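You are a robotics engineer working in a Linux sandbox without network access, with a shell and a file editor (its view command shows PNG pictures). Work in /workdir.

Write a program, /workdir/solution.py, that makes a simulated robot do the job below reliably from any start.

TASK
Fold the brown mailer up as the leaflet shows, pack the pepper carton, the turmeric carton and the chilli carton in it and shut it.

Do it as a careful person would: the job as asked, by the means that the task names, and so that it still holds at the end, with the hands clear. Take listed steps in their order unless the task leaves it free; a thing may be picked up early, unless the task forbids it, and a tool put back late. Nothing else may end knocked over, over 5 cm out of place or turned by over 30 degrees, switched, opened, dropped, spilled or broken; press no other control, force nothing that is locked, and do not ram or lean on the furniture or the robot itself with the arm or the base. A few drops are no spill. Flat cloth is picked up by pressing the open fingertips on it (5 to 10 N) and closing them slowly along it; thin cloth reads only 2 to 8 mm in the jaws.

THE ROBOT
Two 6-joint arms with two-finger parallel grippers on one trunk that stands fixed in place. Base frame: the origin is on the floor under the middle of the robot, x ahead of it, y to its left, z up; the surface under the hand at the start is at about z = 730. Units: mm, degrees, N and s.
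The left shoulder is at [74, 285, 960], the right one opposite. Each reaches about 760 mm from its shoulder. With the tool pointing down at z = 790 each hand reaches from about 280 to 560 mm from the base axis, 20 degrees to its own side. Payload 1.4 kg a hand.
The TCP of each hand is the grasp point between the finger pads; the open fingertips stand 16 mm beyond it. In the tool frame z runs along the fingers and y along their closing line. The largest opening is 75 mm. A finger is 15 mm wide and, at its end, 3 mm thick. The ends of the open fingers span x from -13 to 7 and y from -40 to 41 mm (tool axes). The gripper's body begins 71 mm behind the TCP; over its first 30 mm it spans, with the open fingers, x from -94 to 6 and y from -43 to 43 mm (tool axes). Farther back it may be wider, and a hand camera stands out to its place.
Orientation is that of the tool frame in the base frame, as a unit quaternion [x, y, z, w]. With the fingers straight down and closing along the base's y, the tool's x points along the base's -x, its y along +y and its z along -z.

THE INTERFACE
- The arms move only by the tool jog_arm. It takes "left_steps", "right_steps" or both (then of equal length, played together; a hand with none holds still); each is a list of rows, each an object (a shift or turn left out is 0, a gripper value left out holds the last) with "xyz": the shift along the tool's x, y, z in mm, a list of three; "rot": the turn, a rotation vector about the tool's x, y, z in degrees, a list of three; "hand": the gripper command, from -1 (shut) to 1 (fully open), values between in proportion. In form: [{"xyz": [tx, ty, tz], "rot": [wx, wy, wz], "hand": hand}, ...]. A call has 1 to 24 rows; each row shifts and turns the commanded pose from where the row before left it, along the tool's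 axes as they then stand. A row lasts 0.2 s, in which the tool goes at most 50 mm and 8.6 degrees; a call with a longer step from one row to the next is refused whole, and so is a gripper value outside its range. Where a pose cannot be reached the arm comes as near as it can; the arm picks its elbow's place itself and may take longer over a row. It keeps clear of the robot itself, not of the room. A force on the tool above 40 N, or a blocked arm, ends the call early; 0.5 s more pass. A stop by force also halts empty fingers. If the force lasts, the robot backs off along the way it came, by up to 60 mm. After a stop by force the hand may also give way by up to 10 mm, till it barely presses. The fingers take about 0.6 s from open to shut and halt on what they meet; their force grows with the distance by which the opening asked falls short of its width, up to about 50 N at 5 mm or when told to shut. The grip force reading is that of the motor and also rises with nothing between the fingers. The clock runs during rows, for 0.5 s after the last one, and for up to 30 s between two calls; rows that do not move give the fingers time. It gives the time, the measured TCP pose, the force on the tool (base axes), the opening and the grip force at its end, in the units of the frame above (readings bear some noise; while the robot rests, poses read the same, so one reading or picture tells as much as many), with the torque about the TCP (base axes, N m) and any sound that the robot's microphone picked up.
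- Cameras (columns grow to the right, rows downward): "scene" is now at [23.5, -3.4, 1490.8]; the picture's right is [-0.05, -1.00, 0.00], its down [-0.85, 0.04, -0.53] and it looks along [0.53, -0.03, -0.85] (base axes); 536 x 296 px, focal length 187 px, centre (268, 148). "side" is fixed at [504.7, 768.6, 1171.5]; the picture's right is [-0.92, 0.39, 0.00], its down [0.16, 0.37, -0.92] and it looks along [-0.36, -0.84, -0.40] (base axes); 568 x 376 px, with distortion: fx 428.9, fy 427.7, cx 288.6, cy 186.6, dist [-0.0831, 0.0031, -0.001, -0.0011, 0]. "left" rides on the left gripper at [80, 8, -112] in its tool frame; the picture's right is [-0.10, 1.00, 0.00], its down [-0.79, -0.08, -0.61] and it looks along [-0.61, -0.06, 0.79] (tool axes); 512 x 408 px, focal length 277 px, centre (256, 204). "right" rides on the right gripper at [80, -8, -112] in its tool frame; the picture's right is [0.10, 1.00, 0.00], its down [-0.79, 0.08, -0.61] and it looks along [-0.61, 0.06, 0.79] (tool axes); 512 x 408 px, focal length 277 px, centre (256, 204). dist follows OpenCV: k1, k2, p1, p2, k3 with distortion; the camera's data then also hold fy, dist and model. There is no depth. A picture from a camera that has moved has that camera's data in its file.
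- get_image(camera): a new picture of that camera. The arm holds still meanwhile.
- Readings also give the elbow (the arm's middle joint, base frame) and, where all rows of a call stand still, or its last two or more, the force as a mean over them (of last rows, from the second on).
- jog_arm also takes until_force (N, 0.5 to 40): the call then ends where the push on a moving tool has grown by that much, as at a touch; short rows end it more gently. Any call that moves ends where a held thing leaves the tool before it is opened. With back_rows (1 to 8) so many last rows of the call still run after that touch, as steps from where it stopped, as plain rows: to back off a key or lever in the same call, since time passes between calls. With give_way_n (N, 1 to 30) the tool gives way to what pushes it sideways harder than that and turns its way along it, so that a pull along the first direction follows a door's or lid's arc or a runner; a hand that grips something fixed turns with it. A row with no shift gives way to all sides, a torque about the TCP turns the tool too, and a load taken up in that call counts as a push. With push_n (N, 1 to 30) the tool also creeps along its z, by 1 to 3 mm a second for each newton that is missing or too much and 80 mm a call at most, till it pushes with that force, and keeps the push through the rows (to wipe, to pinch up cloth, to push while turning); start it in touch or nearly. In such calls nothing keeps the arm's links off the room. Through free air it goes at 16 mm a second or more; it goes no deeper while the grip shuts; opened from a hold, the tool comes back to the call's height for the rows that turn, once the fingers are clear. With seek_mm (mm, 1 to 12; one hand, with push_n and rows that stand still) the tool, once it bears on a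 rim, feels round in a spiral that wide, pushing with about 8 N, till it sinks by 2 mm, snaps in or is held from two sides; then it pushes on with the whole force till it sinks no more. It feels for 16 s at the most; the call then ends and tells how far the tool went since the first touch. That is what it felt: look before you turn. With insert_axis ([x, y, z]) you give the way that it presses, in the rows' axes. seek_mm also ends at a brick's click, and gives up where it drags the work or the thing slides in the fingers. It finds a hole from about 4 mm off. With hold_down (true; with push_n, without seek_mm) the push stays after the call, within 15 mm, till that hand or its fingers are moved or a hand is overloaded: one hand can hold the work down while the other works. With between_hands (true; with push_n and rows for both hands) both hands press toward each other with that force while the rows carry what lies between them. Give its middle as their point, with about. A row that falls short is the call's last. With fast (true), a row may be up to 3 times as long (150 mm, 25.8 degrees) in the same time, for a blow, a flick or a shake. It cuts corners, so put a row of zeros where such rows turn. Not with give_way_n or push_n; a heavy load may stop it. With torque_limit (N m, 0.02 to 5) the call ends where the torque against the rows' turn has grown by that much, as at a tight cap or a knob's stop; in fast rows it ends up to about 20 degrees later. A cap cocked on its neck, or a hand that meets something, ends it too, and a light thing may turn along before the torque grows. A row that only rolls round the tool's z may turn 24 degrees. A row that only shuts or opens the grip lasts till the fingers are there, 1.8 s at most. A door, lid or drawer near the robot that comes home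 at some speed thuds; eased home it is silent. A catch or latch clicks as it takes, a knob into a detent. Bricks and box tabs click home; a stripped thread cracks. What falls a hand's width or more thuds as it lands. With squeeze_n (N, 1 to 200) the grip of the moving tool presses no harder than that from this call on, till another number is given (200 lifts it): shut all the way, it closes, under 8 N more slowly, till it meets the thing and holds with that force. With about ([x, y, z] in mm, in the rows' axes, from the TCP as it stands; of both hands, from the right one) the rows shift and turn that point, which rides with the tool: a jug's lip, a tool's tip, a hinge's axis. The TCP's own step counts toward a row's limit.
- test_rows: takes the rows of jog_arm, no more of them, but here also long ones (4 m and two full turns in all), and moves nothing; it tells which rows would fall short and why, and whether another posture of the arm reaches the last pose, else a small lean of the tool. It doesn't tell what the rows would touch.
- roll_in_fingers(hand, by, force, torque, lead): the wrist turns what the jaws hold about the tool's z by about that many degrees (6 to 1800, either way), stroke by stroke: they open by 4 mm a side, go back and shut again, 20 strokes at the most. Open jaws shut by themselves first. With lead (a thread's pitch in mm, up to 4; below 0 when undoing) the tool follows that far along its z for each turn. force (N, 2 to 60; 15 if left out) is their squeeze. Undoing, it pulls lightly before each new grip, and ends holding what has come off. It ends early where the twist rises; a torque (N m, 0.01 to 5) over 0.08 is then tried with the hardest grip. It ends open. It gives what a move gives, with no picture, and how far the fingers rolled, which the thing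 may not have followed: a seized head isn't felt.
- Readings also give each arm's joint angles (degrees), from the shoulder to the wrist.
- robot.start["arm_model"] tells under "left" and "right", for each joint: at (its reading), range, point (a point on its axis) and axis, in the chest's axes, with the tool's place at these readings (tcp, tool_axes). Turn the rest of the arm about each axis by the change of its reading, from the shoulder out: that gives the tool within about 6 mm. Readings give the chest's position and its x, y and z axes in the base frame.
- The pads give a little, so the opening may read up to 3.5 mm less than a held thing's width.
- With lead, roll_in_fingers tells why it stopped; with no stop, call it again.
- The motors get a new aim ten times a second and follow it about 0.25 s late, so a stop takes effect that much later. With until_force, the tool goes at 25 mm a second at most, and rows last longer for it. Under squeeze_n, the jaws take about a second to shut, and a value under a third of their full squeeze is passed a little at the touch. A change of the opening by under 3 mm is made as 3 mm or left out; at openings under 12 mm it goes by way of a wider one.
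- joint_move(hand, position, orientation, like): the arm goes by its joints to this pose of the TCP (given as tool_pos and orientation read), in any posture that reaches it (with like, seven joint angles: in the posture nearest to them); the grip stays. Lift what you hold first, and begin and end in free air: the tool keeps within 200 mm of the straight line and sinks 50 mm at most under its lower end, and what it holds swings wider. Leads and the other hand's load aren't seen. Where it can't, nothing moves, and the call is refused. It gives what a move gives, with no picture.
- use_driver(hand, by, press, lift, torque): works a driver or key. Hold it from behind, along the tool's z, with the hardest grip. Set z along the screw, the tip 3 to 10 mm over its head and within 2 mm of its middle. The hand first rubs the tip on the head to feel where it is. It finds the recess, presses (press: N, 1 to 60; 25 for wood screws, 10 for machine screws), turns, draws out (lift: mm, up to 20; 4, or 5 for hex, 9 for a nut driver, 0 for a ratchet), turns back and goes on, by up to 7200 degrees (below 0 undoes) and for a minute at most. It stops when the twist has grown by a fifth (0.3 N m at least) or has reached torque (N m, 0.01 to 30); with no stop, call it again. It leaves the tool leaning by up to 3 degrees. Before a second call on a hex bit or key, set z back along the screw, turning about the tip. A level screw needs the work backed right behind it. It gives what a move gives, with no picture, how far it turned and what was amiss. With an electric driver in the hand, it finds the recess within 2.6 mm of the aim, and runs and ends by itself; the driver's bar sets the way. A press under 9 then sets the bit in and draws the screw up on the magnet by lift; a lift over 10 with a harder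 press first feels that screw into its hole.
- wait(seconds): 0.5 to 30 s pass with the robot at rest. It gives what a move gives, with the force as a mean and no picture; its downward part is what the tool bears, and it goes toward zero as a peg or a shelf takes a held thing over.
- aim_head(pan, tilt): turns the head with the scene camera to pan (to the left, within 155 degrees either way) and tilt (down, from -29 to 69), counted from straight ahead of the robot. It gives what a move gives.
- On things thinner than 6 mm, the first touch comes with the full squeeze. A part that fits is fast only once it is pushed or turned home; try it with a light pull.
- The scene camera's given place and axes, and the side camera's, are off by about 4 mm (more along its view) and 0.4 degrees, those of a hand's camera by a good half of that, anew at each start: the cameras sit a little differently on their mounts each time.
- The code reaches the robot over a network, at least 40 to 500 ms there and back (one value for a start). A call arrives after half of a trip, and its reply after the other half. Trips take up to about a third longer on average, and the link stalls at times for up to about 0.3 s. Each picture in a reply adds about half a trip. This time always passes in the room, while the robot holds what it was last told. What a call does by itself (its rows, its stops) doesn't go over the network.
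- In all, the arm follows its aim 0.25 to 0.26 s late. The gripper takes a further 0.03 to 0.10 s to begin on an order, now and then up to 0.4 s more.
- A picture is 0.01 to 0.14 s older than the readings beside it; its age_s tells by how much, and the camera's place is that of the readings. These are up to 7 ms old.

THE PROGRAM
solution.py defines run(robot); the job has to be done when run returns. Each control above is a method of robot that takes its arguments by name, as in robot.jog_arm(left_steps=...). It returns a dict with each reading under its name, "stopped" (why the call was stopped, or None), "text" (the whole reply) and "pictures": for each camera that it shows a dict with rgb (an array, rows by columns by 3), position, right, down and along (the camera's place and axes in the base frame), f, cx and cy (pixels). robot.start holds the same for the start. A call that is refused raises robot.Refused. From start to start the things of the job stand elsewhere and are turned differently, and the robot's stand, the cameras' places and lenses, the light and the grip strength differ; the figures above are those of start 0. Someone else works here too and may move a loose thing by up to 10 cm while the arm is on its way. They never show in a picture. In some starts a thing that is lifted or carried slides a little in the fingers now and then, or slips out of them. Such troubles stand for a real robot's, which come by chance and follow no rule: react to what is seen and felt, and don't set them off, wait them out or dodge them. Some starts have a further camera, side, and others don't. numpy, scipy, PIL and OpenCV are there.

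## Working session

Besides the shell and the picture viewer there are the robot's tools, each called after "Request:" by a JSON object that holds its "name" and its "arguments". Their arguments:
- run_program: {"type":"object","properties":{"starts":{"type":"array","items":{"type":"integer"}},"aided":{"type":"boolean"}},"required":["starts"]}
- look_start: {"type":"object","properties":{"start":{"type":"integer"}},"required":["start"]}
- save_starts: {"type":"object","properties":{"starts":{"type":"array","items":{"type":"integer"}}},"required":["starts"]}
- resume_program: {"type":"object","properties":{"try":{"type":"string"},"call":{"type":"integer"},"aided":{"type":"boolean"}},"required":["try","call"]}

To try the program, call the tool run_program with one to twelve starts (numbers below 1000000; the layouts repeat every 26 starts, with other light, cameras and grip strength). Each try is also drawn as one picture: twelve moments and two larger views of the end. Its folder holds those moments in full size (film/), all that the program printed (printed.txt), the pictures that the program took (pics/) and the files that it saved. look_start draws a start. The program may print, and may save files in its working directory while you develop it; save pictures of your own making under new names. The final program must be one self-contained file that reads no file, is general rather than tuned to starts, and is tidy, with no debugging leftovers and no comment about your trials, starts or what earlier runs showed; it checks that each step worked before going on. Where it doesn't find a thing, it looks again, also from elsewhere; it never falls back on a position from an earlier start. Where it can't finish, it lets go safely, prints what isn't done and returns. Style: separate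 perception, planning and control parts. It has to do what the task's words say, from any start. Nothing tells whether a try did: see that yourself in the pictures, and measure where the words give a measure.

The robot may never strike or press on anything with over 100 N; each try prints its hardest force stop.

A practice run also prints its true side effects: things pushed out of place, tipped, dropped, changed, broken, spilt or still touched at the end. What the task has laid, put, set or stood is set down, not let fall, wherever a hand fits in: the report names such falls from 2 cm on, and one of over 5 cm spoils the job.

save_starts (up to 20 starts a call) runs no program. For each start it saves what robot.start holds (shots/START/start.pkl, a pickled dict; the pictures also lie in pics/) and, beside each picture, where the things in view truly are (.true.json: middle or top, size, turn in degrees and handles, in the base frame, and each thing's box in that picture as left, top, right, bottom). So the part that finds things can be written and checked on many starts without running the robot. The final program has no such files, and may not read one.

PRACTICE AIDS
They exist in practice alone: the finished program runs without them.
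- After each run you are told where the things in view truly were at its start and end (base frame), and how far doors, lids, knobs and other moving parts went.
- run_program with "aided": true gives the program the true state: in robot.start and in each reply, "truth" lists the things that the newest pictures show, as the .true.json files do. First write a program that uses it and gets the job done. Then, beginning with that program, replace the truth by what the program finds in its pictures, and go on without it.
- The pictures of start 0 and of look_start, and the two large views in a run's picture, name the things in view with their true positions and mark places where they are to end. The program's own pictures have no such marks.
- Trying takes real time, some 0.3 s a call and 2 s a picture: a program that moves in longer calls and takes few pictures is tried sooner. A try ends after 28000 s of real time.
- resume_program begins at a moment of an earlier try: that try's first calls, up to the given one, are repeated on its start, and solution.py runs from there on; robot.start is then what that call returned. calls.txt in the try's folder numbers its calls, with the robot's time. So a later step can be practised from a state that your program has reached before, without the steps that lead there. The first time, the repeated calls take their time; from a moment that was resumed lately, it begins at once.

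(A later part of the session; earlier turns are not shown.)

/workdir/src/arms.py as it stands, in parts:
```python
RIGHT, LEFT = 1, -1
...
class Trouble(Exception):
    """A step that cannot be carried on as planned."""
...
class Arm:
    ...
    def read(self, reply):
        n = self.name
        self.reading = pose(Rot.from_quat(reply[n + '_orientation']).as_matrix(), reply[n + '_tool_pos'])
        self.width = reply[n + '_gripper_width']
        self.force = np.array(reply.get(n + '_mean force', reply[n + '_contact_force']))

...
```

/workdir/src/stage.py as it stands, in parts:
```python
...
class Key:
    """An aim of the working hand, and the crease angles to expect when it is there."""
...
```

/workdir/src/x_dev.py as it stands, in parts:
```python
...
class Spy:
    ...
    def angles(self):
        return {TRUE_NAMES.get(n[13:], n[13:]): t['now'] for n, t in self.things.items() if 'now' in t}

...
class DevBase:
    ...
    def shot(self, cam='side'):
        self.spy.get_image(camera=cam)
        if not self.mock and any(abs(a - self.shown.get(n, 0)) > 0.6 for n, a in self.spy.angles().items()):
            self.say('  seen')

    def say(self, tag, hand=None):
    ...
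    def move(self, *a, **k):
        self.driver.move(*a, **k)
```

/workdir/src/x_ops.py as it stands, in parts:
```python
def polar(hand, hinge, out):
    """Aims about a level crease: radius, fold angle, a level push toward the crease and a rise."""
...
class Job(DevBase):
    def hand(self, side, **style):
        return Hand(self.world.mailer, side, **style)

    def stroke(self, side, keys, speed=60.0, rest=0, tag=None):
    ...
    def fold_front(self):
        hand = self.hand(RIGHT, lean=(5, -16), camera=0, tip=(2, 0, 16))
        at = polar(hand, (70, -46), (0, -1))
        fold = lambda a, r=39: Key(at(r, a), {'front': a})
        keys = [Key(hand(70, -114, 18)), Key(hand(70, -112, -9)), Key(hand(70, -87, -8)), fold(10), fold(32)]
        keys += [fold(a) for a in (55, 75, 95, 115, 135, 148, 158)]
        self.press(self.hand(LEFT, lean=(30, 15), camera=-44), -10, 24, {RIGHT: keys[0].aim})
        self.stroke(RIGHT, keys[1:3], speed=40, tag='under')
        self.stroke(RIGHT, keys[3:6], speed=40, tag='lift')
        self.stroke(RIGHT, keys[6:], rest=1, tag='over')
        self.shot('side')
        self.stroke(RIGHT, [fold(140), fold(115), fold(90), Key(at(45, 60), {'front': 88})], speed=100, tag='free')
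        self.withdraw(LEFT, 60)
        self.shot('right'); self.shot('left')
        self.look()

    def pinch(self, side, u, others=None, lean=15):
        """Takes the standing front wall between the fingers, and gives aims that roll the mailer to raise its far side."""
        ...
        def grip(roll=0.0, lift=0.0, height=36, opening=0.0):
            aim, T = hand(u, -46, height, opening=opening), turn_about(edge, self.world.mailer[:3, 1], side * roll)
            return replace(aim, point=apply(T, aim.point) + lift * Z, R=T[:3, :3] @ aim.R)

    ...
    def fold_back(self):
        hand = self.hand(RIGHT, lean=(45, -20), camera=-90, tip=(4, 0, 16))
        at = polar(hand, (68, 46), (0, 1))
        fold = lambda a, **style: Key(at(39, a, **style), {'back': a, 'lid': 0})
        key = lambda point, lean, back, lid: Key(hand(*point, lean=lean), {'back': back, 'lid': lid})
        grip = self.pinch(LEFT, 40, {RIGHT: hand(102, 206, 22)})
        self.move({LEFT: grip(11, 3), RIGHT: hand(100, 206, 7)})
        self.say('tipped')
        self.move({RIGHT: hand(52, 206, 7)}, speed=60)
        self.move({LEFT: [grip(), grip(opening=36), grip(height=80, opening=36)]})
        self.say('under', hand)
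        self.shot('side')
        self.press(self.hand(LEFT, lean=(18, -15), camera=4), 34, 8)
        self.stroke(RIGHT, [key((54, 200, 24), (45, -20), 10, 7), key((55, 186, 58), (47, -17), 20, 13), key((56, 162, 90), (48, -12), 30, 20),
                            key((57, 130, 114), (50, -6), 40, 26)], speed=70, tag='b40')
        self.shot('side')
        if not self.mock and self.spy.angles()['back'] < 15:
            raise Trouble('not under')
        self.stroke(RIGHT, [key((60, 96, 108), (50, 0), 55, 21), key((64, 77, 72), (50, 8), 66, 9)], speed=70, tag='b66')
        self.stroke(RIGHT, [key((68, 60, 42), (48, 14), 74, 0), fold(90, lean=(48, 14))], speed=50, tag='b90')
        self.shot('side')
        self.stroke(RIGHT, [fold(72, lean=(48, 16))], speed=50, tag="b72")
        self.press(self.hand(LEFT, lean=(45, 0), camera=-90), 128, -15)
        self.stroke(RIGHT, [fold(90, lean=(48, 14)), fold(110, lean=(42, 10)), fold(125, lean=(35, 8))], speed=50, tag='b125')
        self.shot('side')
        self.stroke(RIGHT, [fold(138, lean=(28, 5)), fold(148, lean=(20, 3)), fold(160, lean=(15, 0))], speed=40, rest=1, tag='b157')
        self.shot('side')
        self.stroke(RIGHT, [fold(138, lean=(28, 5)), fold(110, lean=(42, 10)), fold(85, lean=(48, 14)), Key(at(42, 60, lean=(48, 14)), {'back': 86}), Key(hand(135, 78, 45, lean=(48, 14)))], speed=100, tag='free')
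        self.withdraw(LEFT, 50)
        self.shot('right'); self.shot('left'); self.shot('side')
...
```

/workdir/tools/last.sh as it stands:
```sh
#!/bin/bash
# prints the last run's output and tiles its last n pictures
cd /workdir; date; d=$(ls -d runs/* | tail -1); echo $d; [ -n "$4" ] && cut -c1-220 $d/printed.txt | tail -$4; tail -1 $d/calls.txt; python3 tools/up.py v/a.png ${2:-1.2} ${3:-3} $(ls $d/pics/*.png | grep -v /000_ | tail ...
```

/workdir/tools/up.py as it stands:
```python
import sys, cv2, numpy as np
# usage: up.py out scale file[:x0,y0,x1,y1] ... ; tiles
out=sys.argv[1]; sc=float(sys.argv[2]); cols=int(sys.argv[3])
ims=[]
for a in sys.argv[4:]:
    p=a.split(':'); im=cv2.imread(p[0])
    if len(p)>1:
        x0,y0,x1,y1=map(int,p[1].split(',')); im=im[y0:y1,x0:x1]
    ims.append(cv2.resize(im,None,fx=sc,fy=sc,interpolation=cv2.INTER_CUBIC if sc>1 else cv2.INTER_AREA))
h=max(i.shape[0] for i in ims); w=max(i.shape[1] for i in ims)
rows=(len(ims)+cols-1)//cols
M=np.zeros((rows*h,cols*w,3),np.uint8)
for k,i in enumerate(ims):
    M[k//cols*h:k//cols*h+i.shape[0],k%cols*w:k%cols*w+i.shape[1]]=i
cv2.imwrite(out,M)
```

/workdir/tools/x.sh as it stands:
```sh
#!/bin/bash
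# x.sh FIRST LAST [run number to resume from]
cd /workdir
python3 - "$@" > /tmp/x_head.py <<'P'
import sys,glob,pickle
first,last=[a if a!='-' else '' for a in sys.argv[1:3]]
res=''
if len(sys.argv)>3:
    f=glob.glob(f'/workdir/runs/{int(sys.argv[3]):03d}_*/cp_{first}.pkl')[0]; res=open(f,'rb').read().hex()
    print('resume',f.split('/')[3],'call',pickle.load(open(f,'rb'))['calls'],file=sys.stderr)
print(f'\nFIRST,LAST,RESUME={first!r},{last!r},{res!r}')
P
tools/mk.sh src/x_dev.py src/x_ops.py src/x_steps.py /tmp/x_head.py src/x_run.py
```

View /workdir/v/a.png

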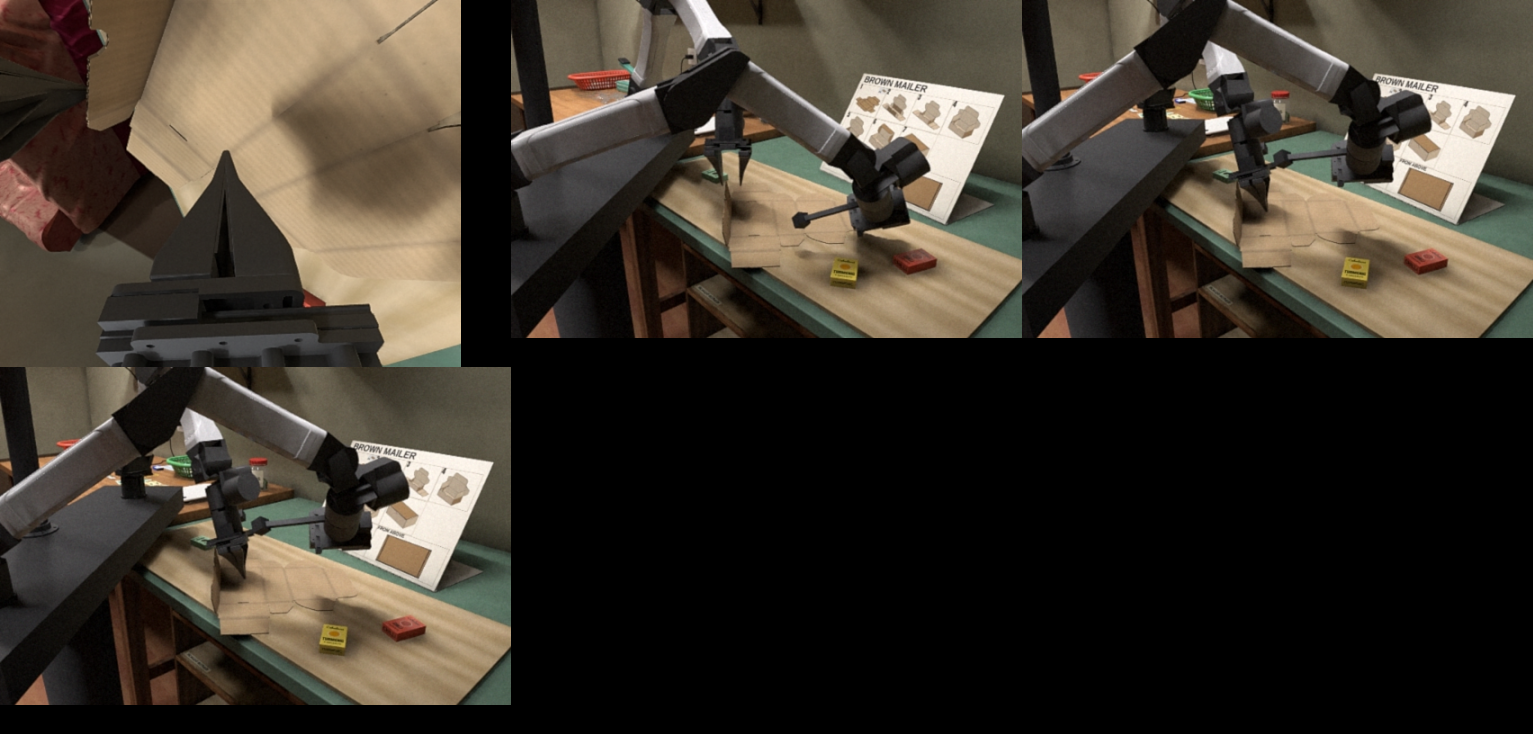

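```bash
cd /workdir; python3 - <<'E'
s=open('src/x_ops.py').read()
i=s.index("        grip = self.pinch(LEFT, 40"); j=s.index("        self.shot('side')\n        if not self.mock and self.spy.angles()['back'] < 15")
s=s[:i]+'''        grip = self.pinch(LEFT, 40, {RIGHT: hand(102, 212, 22)})
        self.move({LEFT: grip(20, 4), RIGHT: hand(96, 212, 8)})
        self.move({RIGHT: hand(42, 212, 8)}, speed=70)
        self.say('tipped')
        self.shot('side')
        self.move({LEFT: [grip(), grip(opening=30)]})
        self.say('under', hand)
        holder = self.hand(LEFT, lean=(15, 5), camera=0, tip=(4, 37, 16), opening=72)
        self.move({LEFT: [holder(40, 14, 14), holder(40, 14, 3), holder(40, 14, 1, force=(0, 0, -15))]}, speed=70)
        self.say('hold', holder)
        self.shot('side')
        self.stroke(RIGHT, [key((44, 198, 42), (47, -17), 20, 13), key((46, 172, 82), (48, -12), 30, 20),
                            key((50, 136, 110), (50, -6), 40, 26)], speed=70, tag='b40')
'''+s[j:]
s=s.replace("key((60, 96, 108)","key((56, 96, 108)")
open('src/x_ops.py','w').write(s)
E
tools/x.sh back back 17; python3 tools/mock.py hold | head -12
```

```text
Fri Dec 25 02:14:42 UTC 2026
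== back
  3   11s pinched         l[front:f2:0] 
  5   15s tipped          l[front:f0:5] 
  7   17s under           l[front:f2:4] 
 10   21s b40.0           r[tuck:f3:-4] l[back:f2:-4 lid:f2:-4] 
 11   22s b40.1           r[tuck:f3:-5] l[back:f2:0 lid:f4:-6] 
 12   22s b40.2           r[tuck:f2:-1] l[back:f3:6 lid:f5:-7 tuck:j5:-2] 
 14   24s b66.0           r[lid:f1:-2 tuck:f2:-1 wingR:f2:-2] l[lid:body:-16 tuck:j5:-27 wingL:body:5] 
 15   24s b66.1           r[lid:f1:-0 wingR:f4:-4] l[lid:body:-17 tuck:j5:-27 wingL:body:4] 
 16   26s b90.0           r[back:f0:-1 lid:f0:-0 bearR:f1:-0 wingR:f3:-1] l[lid:body:-17 tuck:j5:-24 wingL:rod:3] 
 17   27s b90.1           r[back:f0:-1 lid:f1:1 bearR:f1:1 wingR:f1:1] l[lid:body:-16 tuck:motor:-12 wingL:body:4] 
 19   28s b72.0           r[back:f0:-2 lid:f1:-1 bearR:f1:-2 wingR:body:-3] l[lid:body:-17 tuck:j5:-27 wingL:body:4] resume 017_start1 call 14
```

View /workdir/v/m.png

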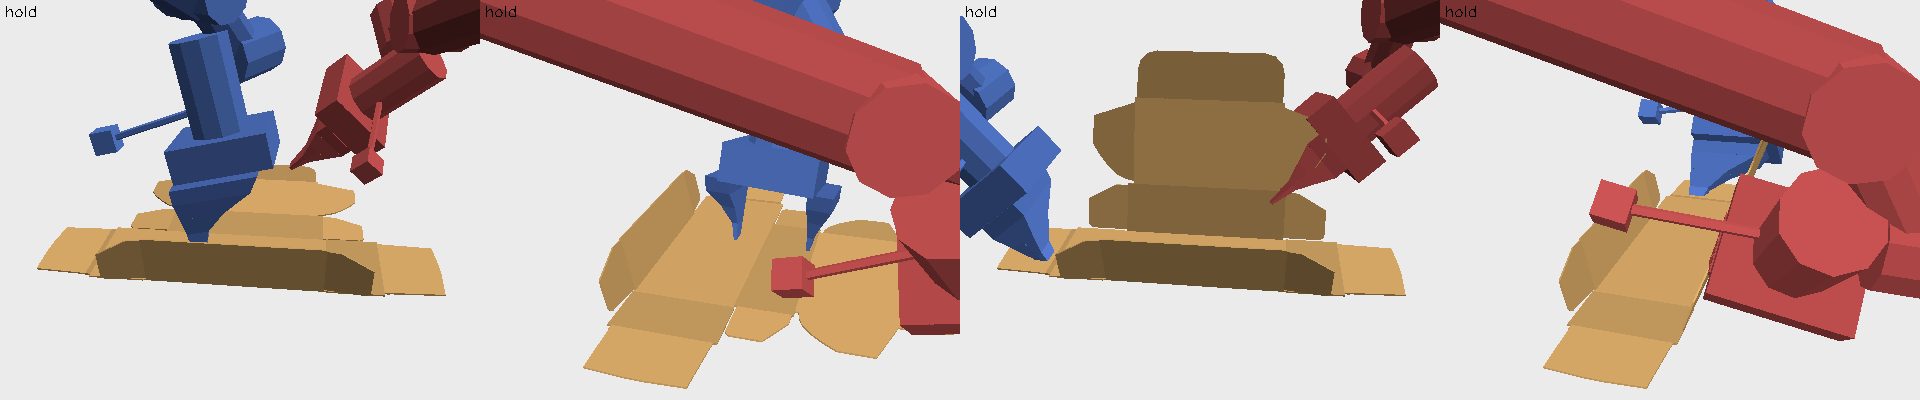

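```bash
cd /workdir; sed -i 's/tip=(4, 37, 16), opening=72/tip=(4, -37, 16), opening=72/' src/x_ops.py; tools/x.sh back back 17; python3 tools/mock.py | head -14
```

```text
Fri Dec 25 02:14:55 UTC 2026
== back
  3   11s pinched         l[front:f2:0] 
  5   15s tipped          l[front:f0:5] 
  7   17s under           l[front:f2:4] 
  8   19s hold            l[front:f4:6] 
 10   21s b40.0           r[tuck:f3:-4] l[front:f4:6] 
 11   22s b40.1           r[tuck:f3:-5] l[front:f4:6] 
 12   22s b40.2           r[tuck:f2:-1] l[front:f4:6] 
 14   24s b66.0           r[lid:f1:-2 tuck:f2:-1 wingR:f2:-2] l[front:f4:6] 
 15   24s b66.1           r[lid:f1:-0 wingR:f4:-4] l[front:f4:6] 
 16   26s b90.0           r[back:f0:-1 lid:f0:-0 bearR:f1:-0 wingR:f3:-1] l[front:f4:6] 
 17   27s b90.1           r[back:f0:-1 lid:f1:1 bearR:f1:1 wingR:f1:1] l[front:f4:6 tuck:j5:-25] 
 19   28s b72.0           r[back:f0:-2 lid:f1:-1 bearR:f1:-2 wingR:body:-3] l[front:f4:6] 
 22   37s hold            r[back:f0:-2 lid:f1:-1 bearR:f1:-2 wingR:body:-3] resume 017_start1 call 14
```

Request:
{"name": "resume_program", "arguments": {"try": "017_start1", "call": 14, "aided": true}}

```text
start 1: the program ran to its end; ended at 55 s after 12 calls; force stops 0; side effects: parcel is still touched; picture: runs/021_start1/film.png
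truly, at the start (base frame, mm): brown mailer middle [401.0, 5.0, 741.0], turned -45.0 degrees; pepper carton middle [256.0, 248.0, 748.0], turned -132.0 degrees; brown mailer inside top [404.0, 8.0, 742.0], turned -45.0 degrees; turmeric carton middle [552.0, -187.0, 748.0], turned -11.0 degrees; chilli carton middle [677.0, -146.0, 748.0], turned -64.0 degrees; brown mailer front wall middle [350.0, -46.0, 741.0], turned to 0.0 degrees (shut 90.0, open 0.0); brown mailer right front ear middle [424.0, -117.0, 741.0], turned to -0.0 degrees (shut 90.0, open 0.0); brown mailer left inner wall middle [282.0, 124.0, 741.0], turned to -0.0 degrees (shut 90.0, open 0.0); brown mailer left wall top middle [302.0, 104.0, 741.0], turned to -0.0 degrees (shut 90.0, open 0.0); brown mailer left outer wall middle [322.0, 84.0, 741.0], turned to 0.0 degrees (shut 90.0, open 0.0); brown mailer left back ear middle [378.0, 128.0, 741.0], turned to 0.0 degrees (shut 90.0, open 0.0); brown mailer left front ear middle [278.0, 28.0, 741.0], turned to -0.0 degrees (shut 90.0, open 0.0); brown mailer left lid wing middle [434.0, 175.0, 741.0], turned to 0.0 degrees (shut 90.0, open 0.0); brown mailer right outer wall middle [480.0, -74.0, 741.0], turned to 0.0 degrees (shut 90.0, open 0.0); brown mailer right wall top middle [500.0, -94.0, 741.0], turned to -0.0 degrees (shut 90.0, open 0.0); brown mailer back wall middle [452.0, 56.0, 741.0], turned to -0.0 degrees (shut 90.0, open 0.0)
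truly, at the end (base frame, mm): brown mailer middle [386.0, 28.0, 741.0], turned -81.0 degrees; pepper carton middle [256.0, 248.0, 748.0], turned -132.0 degrees; brown mailer inside top [389.0, 29.0, 742.0], turned -81.0 degrees; turmeric carton middle [552.0, -187.0, 748.0], turned -11.0 degrees; chilli carton middle [677.0, -146.0, 748.0], turned -64.0 degrees; brown mailer front wall middle [335.0, 20.0, 766.0], turned to 77.4 degrees (shut 90.0, open 0.0); brown mailer left front ear middle [316.0, 121.0, 764.0], turned to -7.4 degrees (shut 90.0, open 0.0); brown mailer left outer wall middle [367.0, 138.0, 741.0], turned to 0.3 degrees (shut 90.0, open 0.0); sample parcel work board middle [449.0, 53.0, 735.0], turned -45.0 degrees; brown mailer back wall middle [457.0, 40.0, 741.0], turned to 0.0 degrees (shut 90.0, open 0.0); brown mailer left wall top middle [363.0, 166.0, 741.0], turned to 1.1 degrees (shut 90.0, open 0.0); brown mailer right lid wing middle [543.0, -44.0, 741.0], turned to 0.0 degrees (shut 90.0, open 0.0); brown mailer left back ear middle [438.0, 141.0, 741.0], turned to 1.3 degrees (shut 90.0, open 0.0); brown mailer right back ear middle [472.0, -62.0, 741.0], turned to 0.1 degrees (shut 90.0, open 0.0); brown mailer right front ear middle [349.0, -82.0, 764.0], turned to -6.5 degrees (shut 90.0, open 0.0); brown mailer left inner wall middle [358.0, 194.0, 742.0], turned to 1.2 degrees (shut 90.0, open 0.0)
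truly, parts that move: brown mailer front wall turns from 90 (shut) to 0 (open) degrees: 0 at the start, 0 to 90 on the way, 77.4 at the end; brown mailer right front ear turns from 90 (shut) to 0 (open) degrees: -0 at the start, -6.5 to -0 on the way, -6.5 at the end; brown mailer left inner wall turns from 90 (shut) to 0 (open) degrees: -0 at the start, -0 to 3.3 on the way, 1.2 at the end; brown mailer left wall top turns from 90 (shut) to 0 (open) degrees: -0 at the start, -0 to 3.9 on the way, 1.1 at the end; brown mailer left outer wall turns from 90 (shut) to 0 (open) degrees: 0 at the start, 0 to 10 on the way, 0.3 at the end; brown mailer left back ear turns from 90 (shut) to 0 (open) degrees: 0 at the start, 0 to 5 on the way, 1.3 at the end; brown mailer left front ear turns from 90 (shut) to 0 (open) degrees: -0 at the start, -8.8 to -0 on the way, -7.4 at the end; brown mailer left lid wing turns from 90 (shut) to 0 (open) degrees: 0 at the start, 0 to 0.1 on the way, 0.1 at the end
== checkpoint back 14
#3 42s pinched M381,15,-87 front=90 fearR=-6 fearL=-6 |l [ 39.3 -45.9  36.9] F[-0. -1.  1.]
#5 46s tipped M383,20,-87 tilt17 innerL=3 topL=4 outerL=10 bearL=5 fearL=-9
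#7 48s under M385,28,-80 front=77 topL=1 outerL=0 fearL=-7 |r [ 43.5 210.2   9.8] F[ 2. -4.  2.]
#8 51s hold M386,28,-81 bearL=1 |l [42.8 11.1 -0.3] F[-1. -3. 19.]
#10 54s b40 M386,28,-81 innerL=1 |r [ 51.  136.5 108.2] F[-1.  7. -2.]
TROUBLE not under
#11 54s trouble M386,28,-81
```

```bash
cd /workdir; tools/last.sh 9 0.9 3
```

```text
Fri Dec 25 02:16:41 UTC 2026
runs/021_start1
26 55.1 s get_image
```

View /workdir/v/a.png

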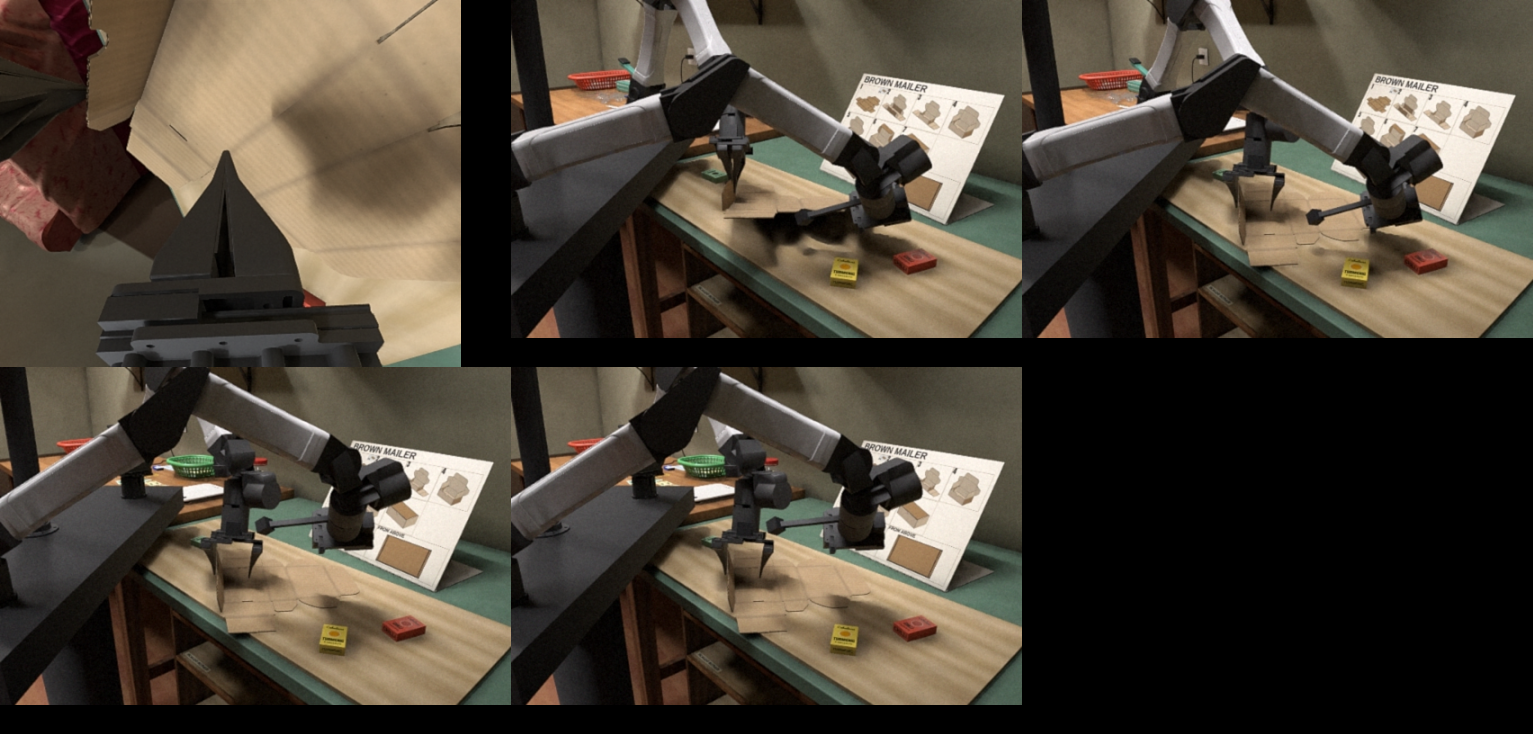

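```bash
cd /workdir; python3 - <<'E'
s=open('src/x_ops.py').read()
i=s.index("        hand = self.hand(RIGHT, lean=(45, -20), camera=-90"); j=s.index("        self.stroke(RIGHT, [fold(72, lean=(48, 16))]")
s=s[:i]+'''        hand = self.hand(RIGHT, lean=(54, -4), camera=-90, tip=(4, 0, 16))
        at = polar(hand, (66, 46), (0, 1))
        fold = lambda a, **style: Key(at(39, a, **style), {'back': a, 'lid': 0})
        key = lambda point, lean, back, lid, wing: Key(hand(*point, lean=lean), {'back': back, 'lid': lid, 'wingR': wing})
        grip = self.pinch(LEFT, 40, {RIGHT: hand(142, 150, 22)})
        self.move({LEFT: grip(10, 2), RIGHT: hand(138, 150, 7)})
        self.move({RIGHT: hand(100, 150, 6)}, speed=60)
        self.move({LEFT: [grip(), grip(opening=30)]})
        self.say('under', hand)
        holder = self.hand(LEFT, lean=(15, -4), camera=0, tip=(4, -37, 16), opening=72)
        self.move({LEFT: [holder(40, 10, 14), holder(40, 10, 3), holder(40, 10, 1, force=(0, 0, -15))]}, speed=70)
        self.say('hold', holder)
        self.shot('side')
        self.stroke(RIGHT, [key((78, 149, 12), (54, -4), 12, 5, 28), key((54, 143, 28), (54, -2), 25, 8, 44), key((52, 128, 56), (53, 2), 38, 12, 40)], speed=60, tag='b40')
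        self.shot('side')
        if not self.mock and self.spy.angles()['back'] < 15:
            raise Trouble('not under')
        self.stroke(RIGHT, [key((54, 104, 76), (52, 6), 52, 16, 28), key((60, 80, 70), (50, 10), 64, 10, 22)], speed=60, tag='b64')
        self.stroke(RIGHT, [key((66, 62, 42), (48, 14), 72, 0, 20), fold(88, lean=(48, 14))], speed=50, tag='b88')
        self.shot('side')
'''+s[j:]
s=s.replace("holder = self.hand(LEFT, lean=(15, -4), camera=0, tip=(4, -37, 16), opening=72)","holder = self.hand(LEFT, lean=(20, 0), camera=0, tip=(4, -36, 16), opening=70)")
open('src/x_ops.py','w').write(s)
E
tools/x.sh back back 17; python3 tools/mock.py | head -14
```

```text
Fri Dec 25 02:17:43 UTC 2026
== back
  2    8s pinched         l[front:f2:0] 
  5   12s under           l[front:f2:4] 
  8   16s b40.0           r[wingR:f3:-5] 
  9   17s b40.1           r[lid:f2:-2 tuck:f3:6 wingR:f4:-5] 
 10   17s b40.2           r[lid:f2:-1 tuck:f4:5 wingR:f2:-4] 
 12   19s b64.0           r[lid:f2:-0 tuck:f4:6 wingR:f3:0] 
 13   20s b64.1           r[lid:f2:-0 wingR:f2:-0] 
 14   21s b88.0           r[back:f0:-0 lid:f1:-1 bearR:f1:1 wingR:f1:-1] 
 15   22s b88.1           r[back:f0:-1 lid:f1:0 bearR:f1:1 wingR:f1:1] l[tuck:j5:2] 
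 17   23s b72.0           r[back:f1:-2 lid:f1:-2 bearR:f1:-2 wingR:f1:-2] 
 19   29s hold            r[back:f1:-2 lid:f1:-2 bearR:f1:-2 wingR:f1:-2] 
 20   30s b125.0          r[back:f0:-1 lid:f1:1 bearR:f1:1 wingR:f1:2] 
 21   31s b125.1          r[back:f0:1 lid:f1:4 bearR:f1:4 wingR:f1:5] resume 017_start1 call 14
```

Request:
{"name": "resume_program", "arguments": {"try": "017_start1", "call": 14, "aided": true}}

```text
start 1: the program ran to its end; ended at 74 s after 25 calls; force stops 0; side effects: none; picture: runs/022_start1/film.png
truly, at the start (base frame, mm): brown mailer middle [401.0, 5.0, 741.0], turned -45.0 degrees; pepper carton middle [256.0, 248.0, 748.0], turned -132.0 degrees; brown mailer inside top [404.0, 8.0, 742.0], turned -45.0 degrees; turmeric carton middle [552.0, -187.0, 748.0], turned -11.0 degrees; chilli carton middle [677.0, -146.0, 748.0], turned -64.0 degrees; brown mailer front wall middle [350.0, -46.0, 741.0], turned to 0.0 degrees (shut 90.0, open 0.0); brown mailer right front ear middle [424.0, -117.0, 741.0], turned to -0.0 degrees (shut 90.0, open 0.0); brown mailer left inner wall middle [282.0, 124.0, 741.0], turned to -0.0 degrees (shut 90.0, open 0.0); brown mailer left wall top middle [302.0, 104.0, 741.0], turned to -0.0 degrees (shut 90.0, open 0.0); brown mailer left outer wall middle [322.0, 84.0, 741.0], turned to 0.0 degrees (shut 90.0, open 0.0); brown mailer left back ear middle [378.0, 128.0, 741.0], turned to 0.0 degrees (shut 90.0, open 0.0); brown mailer left front ear middle [278.0, 28.0, 741.0], turned to -0.0 degrees (shut 90.0, open 0.0); brown mailer left lid wing middle [434.0, 175.0, 741.0], turned to 0.0 degrees (shut 90.0, open 0.0); brown mailer right outer wall middle [480.0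, -74.0, 741.0], turned to 0.0 degrees (shut 90.0, open 0.0); brown mailer right wall top middle [500.0, -94.0, 741.0], turned to -0.0 degrees (shut 90.0, open 0.0); brown mailer back wall middle [452.0, 56.0, 741.0], turned to -0.0 degrees (shut 90.0, open 0.0)
truly, at the end (base frame, mm): brown mailer middle [362.0, 57.0, 741.0], turned -97.0 degrees; pepper carton middle [256.0, 248.0, 748.0], turned -132.0 degrees; brown mailer inside top [366.0, 56.0, 742.0], turned -97.0 degrees; turmeric carton middle [552.0, -187.0, 748.0], turned -11.0 degrees; chilli carton middle [677.0, -146.0, 748.0], turned -64.0 degrees; brown mailer left front ear middle [322.0, 165.0, 764.0], turned to -6.7 degrees (shut 90.0, open 0.0); brown mailer left outer wall middle [377.0, 168.0, 741.0], turned to 0.0 degrees (shut 90.0, open 0.0); brown mailer left wall top middle [380.0, 196.0, 741.0], turned to 0.9 degrees (shut 90.0, open 0.0); brown mailer left inner wall middle [384.0, 223.0, 742.0], turned to 0.8 degrees (shut 90.0, open 0.0); brown mailer right lid wing middle [452.0, -47.0, 819.0], turned to 45.3 degrees (shut 90.0, open 0.0); brown mailer left back ear middle [439.0, 151.0, 757.0], turned to 1.4 degrees (shut 90.0, open 0.0); brown mailer right back ear middle [407.0, -50.0, 764.0], turned to 32.1 degrees (shut 90.0, open 0.0); brown mailer front wall middle [311.0, 63.0, 766.0], turned to 77.2 degrees (shut 90.0, open 0.0); brown mailer left lid wing middle [487.0, 138.0, 811.0], turned to 1.2 degrees (shut 90.0, open 0.0); brown mailer right inner wall middle [341.0, -110.0, 741.0], turned to -0.0 degrees (shut 90.0, open 0.0); brown mailer right wall top middle [344.0, -83.0, 741.0], turned to 0.2 degrees (shut 90.0, open 0.0)
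truly, parts that move: brown mailer front wall turns from 90 (shut) to 0 (open) degrees: 0 at the start, 0 to 90 on the way, 77.2 at the end; brown mailer right front ear turns from 90 (shut) to 0 (open) degrees: -0 at the start, -6.5 to -0 on the way, -6.5 at the end; brown mailer left inner wall turns from 90 (shut) to 0 (open) degrees: -0 at the start, -0 to 0.9 on the way, 0.8 at the end; brown mailer left wall top turns from 90 (shut) to 0 (open) degrees: -0 at the start, -0 to 1.4 on the way, 0.9 at the end; brown mailer left outer wall turns from 90 (shut) to 0 (open) degrees: 0 at the start, 0 to 7.1 on the way, 0 at the end; brown mailer left back ear turns from 90 (shut) to 0 (open) degrees: 0 at the start, 0 to 4.5 on the way, 1.4 at the end; brown mailer left front ear turns from 90 (shut) to 0 (open) degrees: -0 at the start, -6.8 to -0 on the way, -6.7 at the end; brown mailer left lid wing turns from 90 (shut) to 0 (open) degrees: 0 at the start, 0 to 1.2 on the way, 1.2 at the end
== checkpoint back 14
#2 39s pinched M381,15,-87 front=90 fearR=-6 fearL=-6 |l [ 38.7 -47.   37.2] F[-1.  1.  2.]
#5 44s under M381,21,-86 tilt4 front=78 innerL=1 topL=1 outerL=1 bearL=1 back=1 wingR=2 |r [100.2 147.8   5. ] F[ 1.  6. -2.]
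#6 46s hold M381,22,-85 front=77 back=5 lid=2 wingR=9 |l [41.4  8.1  0.2] F[-1. -1. 18.]
#8 49s b40 M383,23,-83 outerL=0 back=26 lid=7 wingR=52 |r [ 59.7 134.9  47. ] F[ 3.  8. -2.]
#10 52s b64 M383,23,-83 back=62 wingR=25 |r [61.5 84.3 66.6] F[-1.  7. -2.]
#11 54s b88 M383,23,-83 back=88 lid=0 |r [65.8 52.4 38.7] F[-1.  9. -1.]
#13 55s b72 M383,23,-83 back=75 |r [65.1 60.9 36.9] F[ 1. -5.  1.]
#15 62s hold M367,53,-96 tilt1 back=43 wingR=26 |l [132.9 -16.9  -2.8] F[ 5.  0. 16.]
#16 64s b125 M364,52,-98 back=56 bearR=27 wingR=43 |r [65.9 31.  36.2] F[5. 7. 6.]
#17 64s   seen M364,52,-98 back=55 bearR=30
#18 67s b157 M364,52,-97 bearR=63 wingR=88 |r [72.6 10.1 13. ] F[4. 3. 3.]
#20 71s free M364,51,-97 wingL=1 back=39 bearR=32 wingR=45 |r [134.6  77.2  46.4] F[ 0. -8.  1.]
== checkpoint end 38
```

```bash
cd /workdir; tools/last.sh 9 0.9 3
```

```text
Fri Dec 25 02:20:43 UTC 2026
runs/022_start1
39 73.6 s get_image
```

View /workdir/v/a.png

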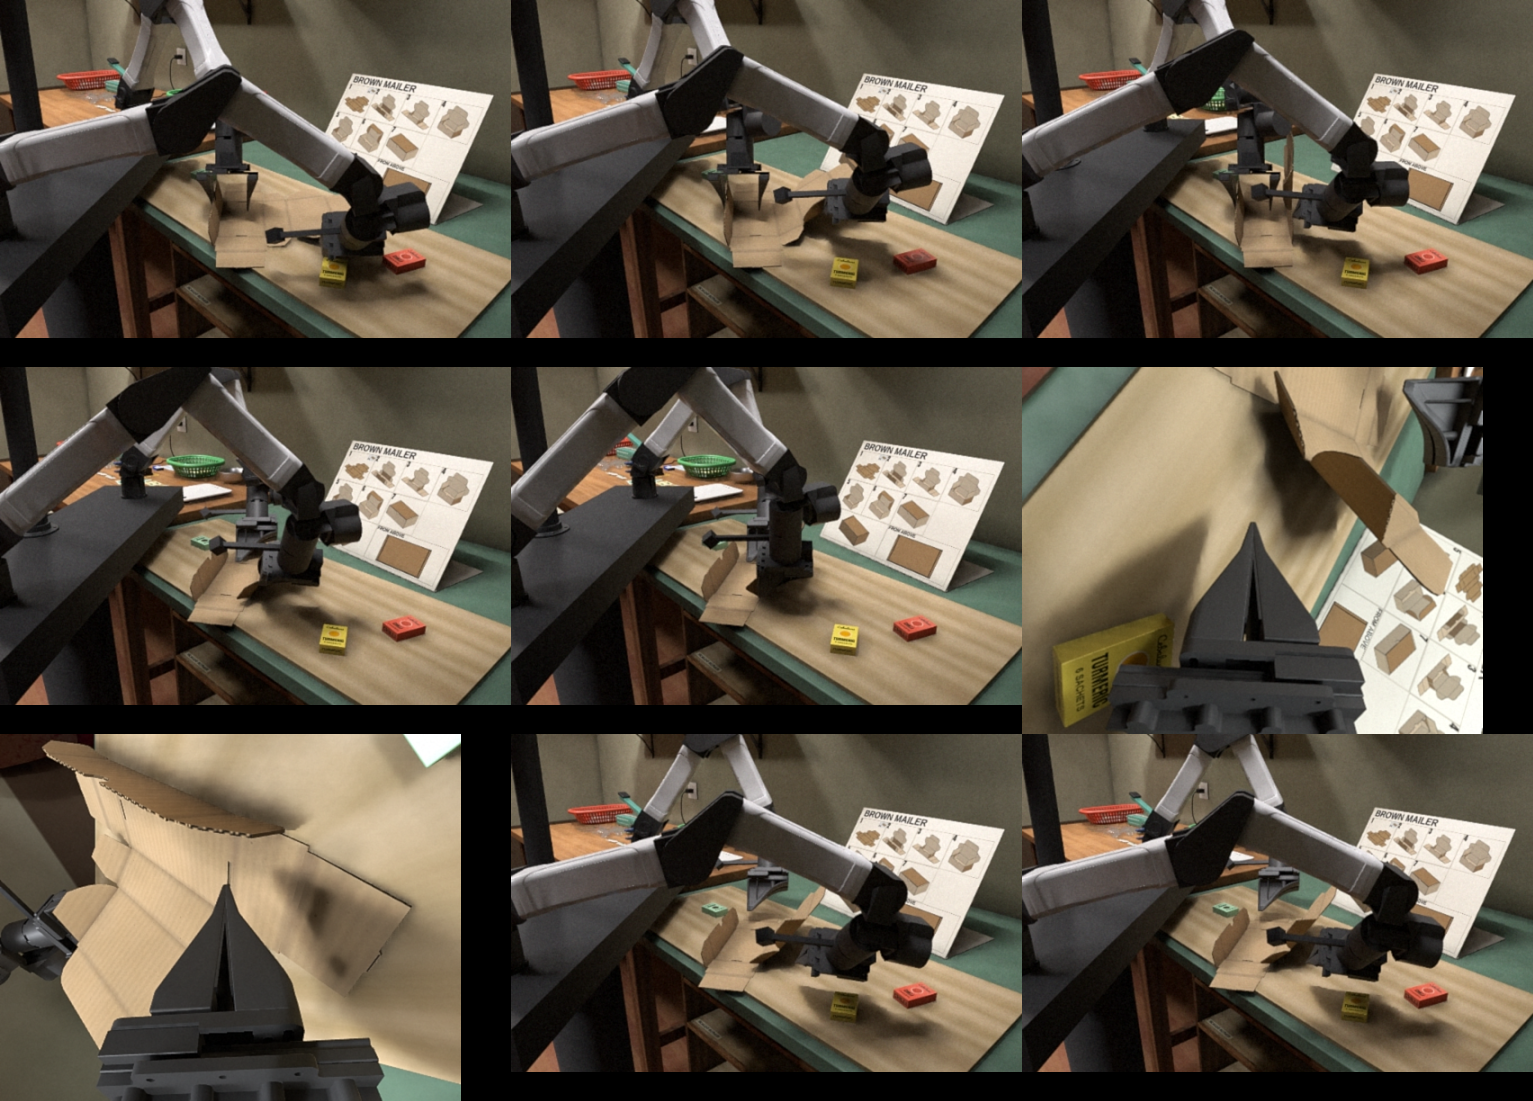

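```bash
cd /workdir; ls; wc -l src/*.py tools/*; cat src/blank.py src/world.py
```

```text
old
pics
runs
shots
solution.py
src
start0
tools
v
  159 src/arms.py
   42 src/blank.py
  121 src/kin.py
   89 src/route.py
   71 src/solid.py
   82 src/stage.py
   63 src/world.py
  101 src/x_dev.py
  128 src/x_ops.py
   37 src/x_run.py
    3 src/x_steps.py
   43 tools/cal0.py
   24 tools/dev.py
   61 tools/flat0.py
   83 tools/geo.py
    3 tools/last.sh
   13 tools/lay.py
    2 tools/mk.sh
   73 tools/mock.py
   44 tools/opt.py
   17 tools/stiff.py
   15 tools/up.py
   13 tools/x.sh
 1287 total


def mirrored(points):
    return [(-u, v) for u, v in points]


def symmetric(half):
    return half + mirrored(half[::-1])


def make_panels():
    """The blank, flat: name -> (parent, hinge point, hinge axis, outline). u points right, v to the lid."""
    notch = [(10.5, -98), (9.1, -92.8), (5.2, -88.9), (0.01, -87.5)]
    tuck = [(75, 188), (75, 216), (72.3, 226), (65, 233.3), (55, 236)]
    panels = {
        'base': (None, (0, 0), X, symmetric([(85.5, -46), (85.5, 46)])),
        'front': ('base', (0, -46), -X, symmetric([(83, -46), (83, -98)] + notch)),
        'back': ('base', (0, 46), X, symmetric([(83, 46), (83, 98)])),
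        'lid': ('back', (0, 98), X, symmetric([(77, 98), (77, 188)])),
        'tuck': ('lid', (0, 188), X, symmetric(tuck))}
    ear = [(83, 48.5), (121, 48.5), (125, 52), (125, 80), (96, 96), (83, 96.5)]
    wing = [(77, 101), (85, 102.5), (95, 107), (105, 116), (114, 127), (121, 138), (121, 168), (77, 183)]
    inner = [(143, -43), (192.5, -40.5), (192.5, -9), (194.5, -8), (194.5, 8), (192.5, 9), (192.5, 40.5), (143, 43)]
    for side, s in (('R', 1), ('L', -1)):
        for name, parent, u, outline in (
                ('fear', 'front', 83, [(u, -v) for u, v in ear]), ('bear', 'back', 83, ear), ('wing', 'lid', 77, wing),
                ('outer', 'base', 85.5, [(85.5, -47), (138, -47), (138, 47), (85.5, 47)]),
                ('top', 'outer' + side, 138, [(138, -43.5), (143, -43.5), (143, 43.5), (138, 43.5)]),
                ('inner', 'top' + side, 143, inner)):
            panels[name + side] = (parent, (s * u, 0), -s * Y, outline if s > 0 else mirrored(outline))
    return {n: (p, np.array([*h, 0.0]), a, np.array([[*q, 0.0] for q in o])) for n, (p, h, a, o) in panels.items()}


PANELS = make_panels()


def panel_frames(angles):
    """Where each panel's flat outline goes in the mailer's frame at these fold angles."""
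    frames = {}
    for name, (parent, hinge, axis, _) in PANELS.items():
        frames[name] = np.eye(4) if parent is None else frames[parent] @ turn_about(hinge, axis, angles.get(name, 0.0))
    return frames


def panel_points(step=9.0):
    """Points spread over each panel and along its rim."""
    out = {}
    for name, (_, _, _, outline) in PANELS.items():
        rim = [a + (b - a) * t for a, b in zip(outline, np.roll(outline, -1, 0))
               for t in np.arange(0, 1, step / max(step, np.linalg.norm(b - a)))]
        lo, hi = outline.min(0), outline.max(0)
        contour = outline[:, :2].astype(np.float32)
        grid = [(u, v, 0.0) for u in np.arange(lo[0], hi[0], 1.6 * step) for v in np.arange(lo[1], hi[1], 1.6 * step)
                if cv2.pointPolygonTest(contour, (float(u), float(v)), True) > 4]
        out[name] = np.array(rim + grid)
    return out


PANEL_POINTS = panel_points()
LOWEST = 'the lowest corner of the fingertips'
CARTON = np.array([40.0, 62.0, 17.0])


class World:
    """What is known of the things on the board."""

    def __init__(self):
        self.board_z = 740.0
        self.mailer = None
        self.angles = {name: 0.0 for name in PANELS if name != 'base'}
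        self.cartons = {}

    def obstacles(self, angles=None, but=()):
        """Points on all that stands above the board, with some creases at other angles and some panels left out."""
        points = [np.zeros((0, 3))]
        if self.mailer is not None:
            frames = panel_frames({**self.angles, **(angles or {})})
            points += [apply(self.mailer @ frames[name], p) for name, p in PANEL_POINTS.items() if name not in but]
        top = np.array([(u, v, 0.5) for u in (-0.5, 0, 0.5) for v in (-0.5, -0.17, 0.17, 0.5)]) * CARTON
        points += [apply(T, top) for T in self.cartons.values()]
        points = np.concatenate(points)
        return points[points[:, 2] > self.board_z + 4]


class Hand:
    """Aims of one hand, given in a frame and written for the right hand: the left one's are mirrored in u."""

    def __init__(self, frame, side, lean=(0, 0), camera=-45.0, tip=TIP, opening=0.0):
        self.frame, self.side = frame, side
        self.usual = dict(lean=lean, camera=camera, tip=tip, opening=opening)

    def __call__(self, u, v, z, force=(0, 0, 0), **changes):
        style = {**self.usual, **changes}
        (lean_u, lean_v), s = style['lean'], self.side
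        camera = style['camera'] if s == RIGHT else 180 - style['camera']
        R = from_rotvec([-lean_v, s * lean_u, 0]) @ rot(Z, camera) @ np.diag([1.0, -1.0, -1.0])
        if style['tip'] is LOWEST:
            tip = TIP + np.clip(-8 * R[2], -1, 1) * [7, 3 + style['opening'] / 2, 0]
        else:
            tip = np.array(style['tip'], float) * [1, s, 1]
        F = self.frame[:3, :3]
        return Aim(apply(self.frame, [s * u, v, z]), F @ R, tip, F @ (np.array(force, float) * [s, 1, 1]), float(style['opening']))

    def local(self, point):
        return apply(inv(self.frame), point) * [self.side, 1, 1]
```

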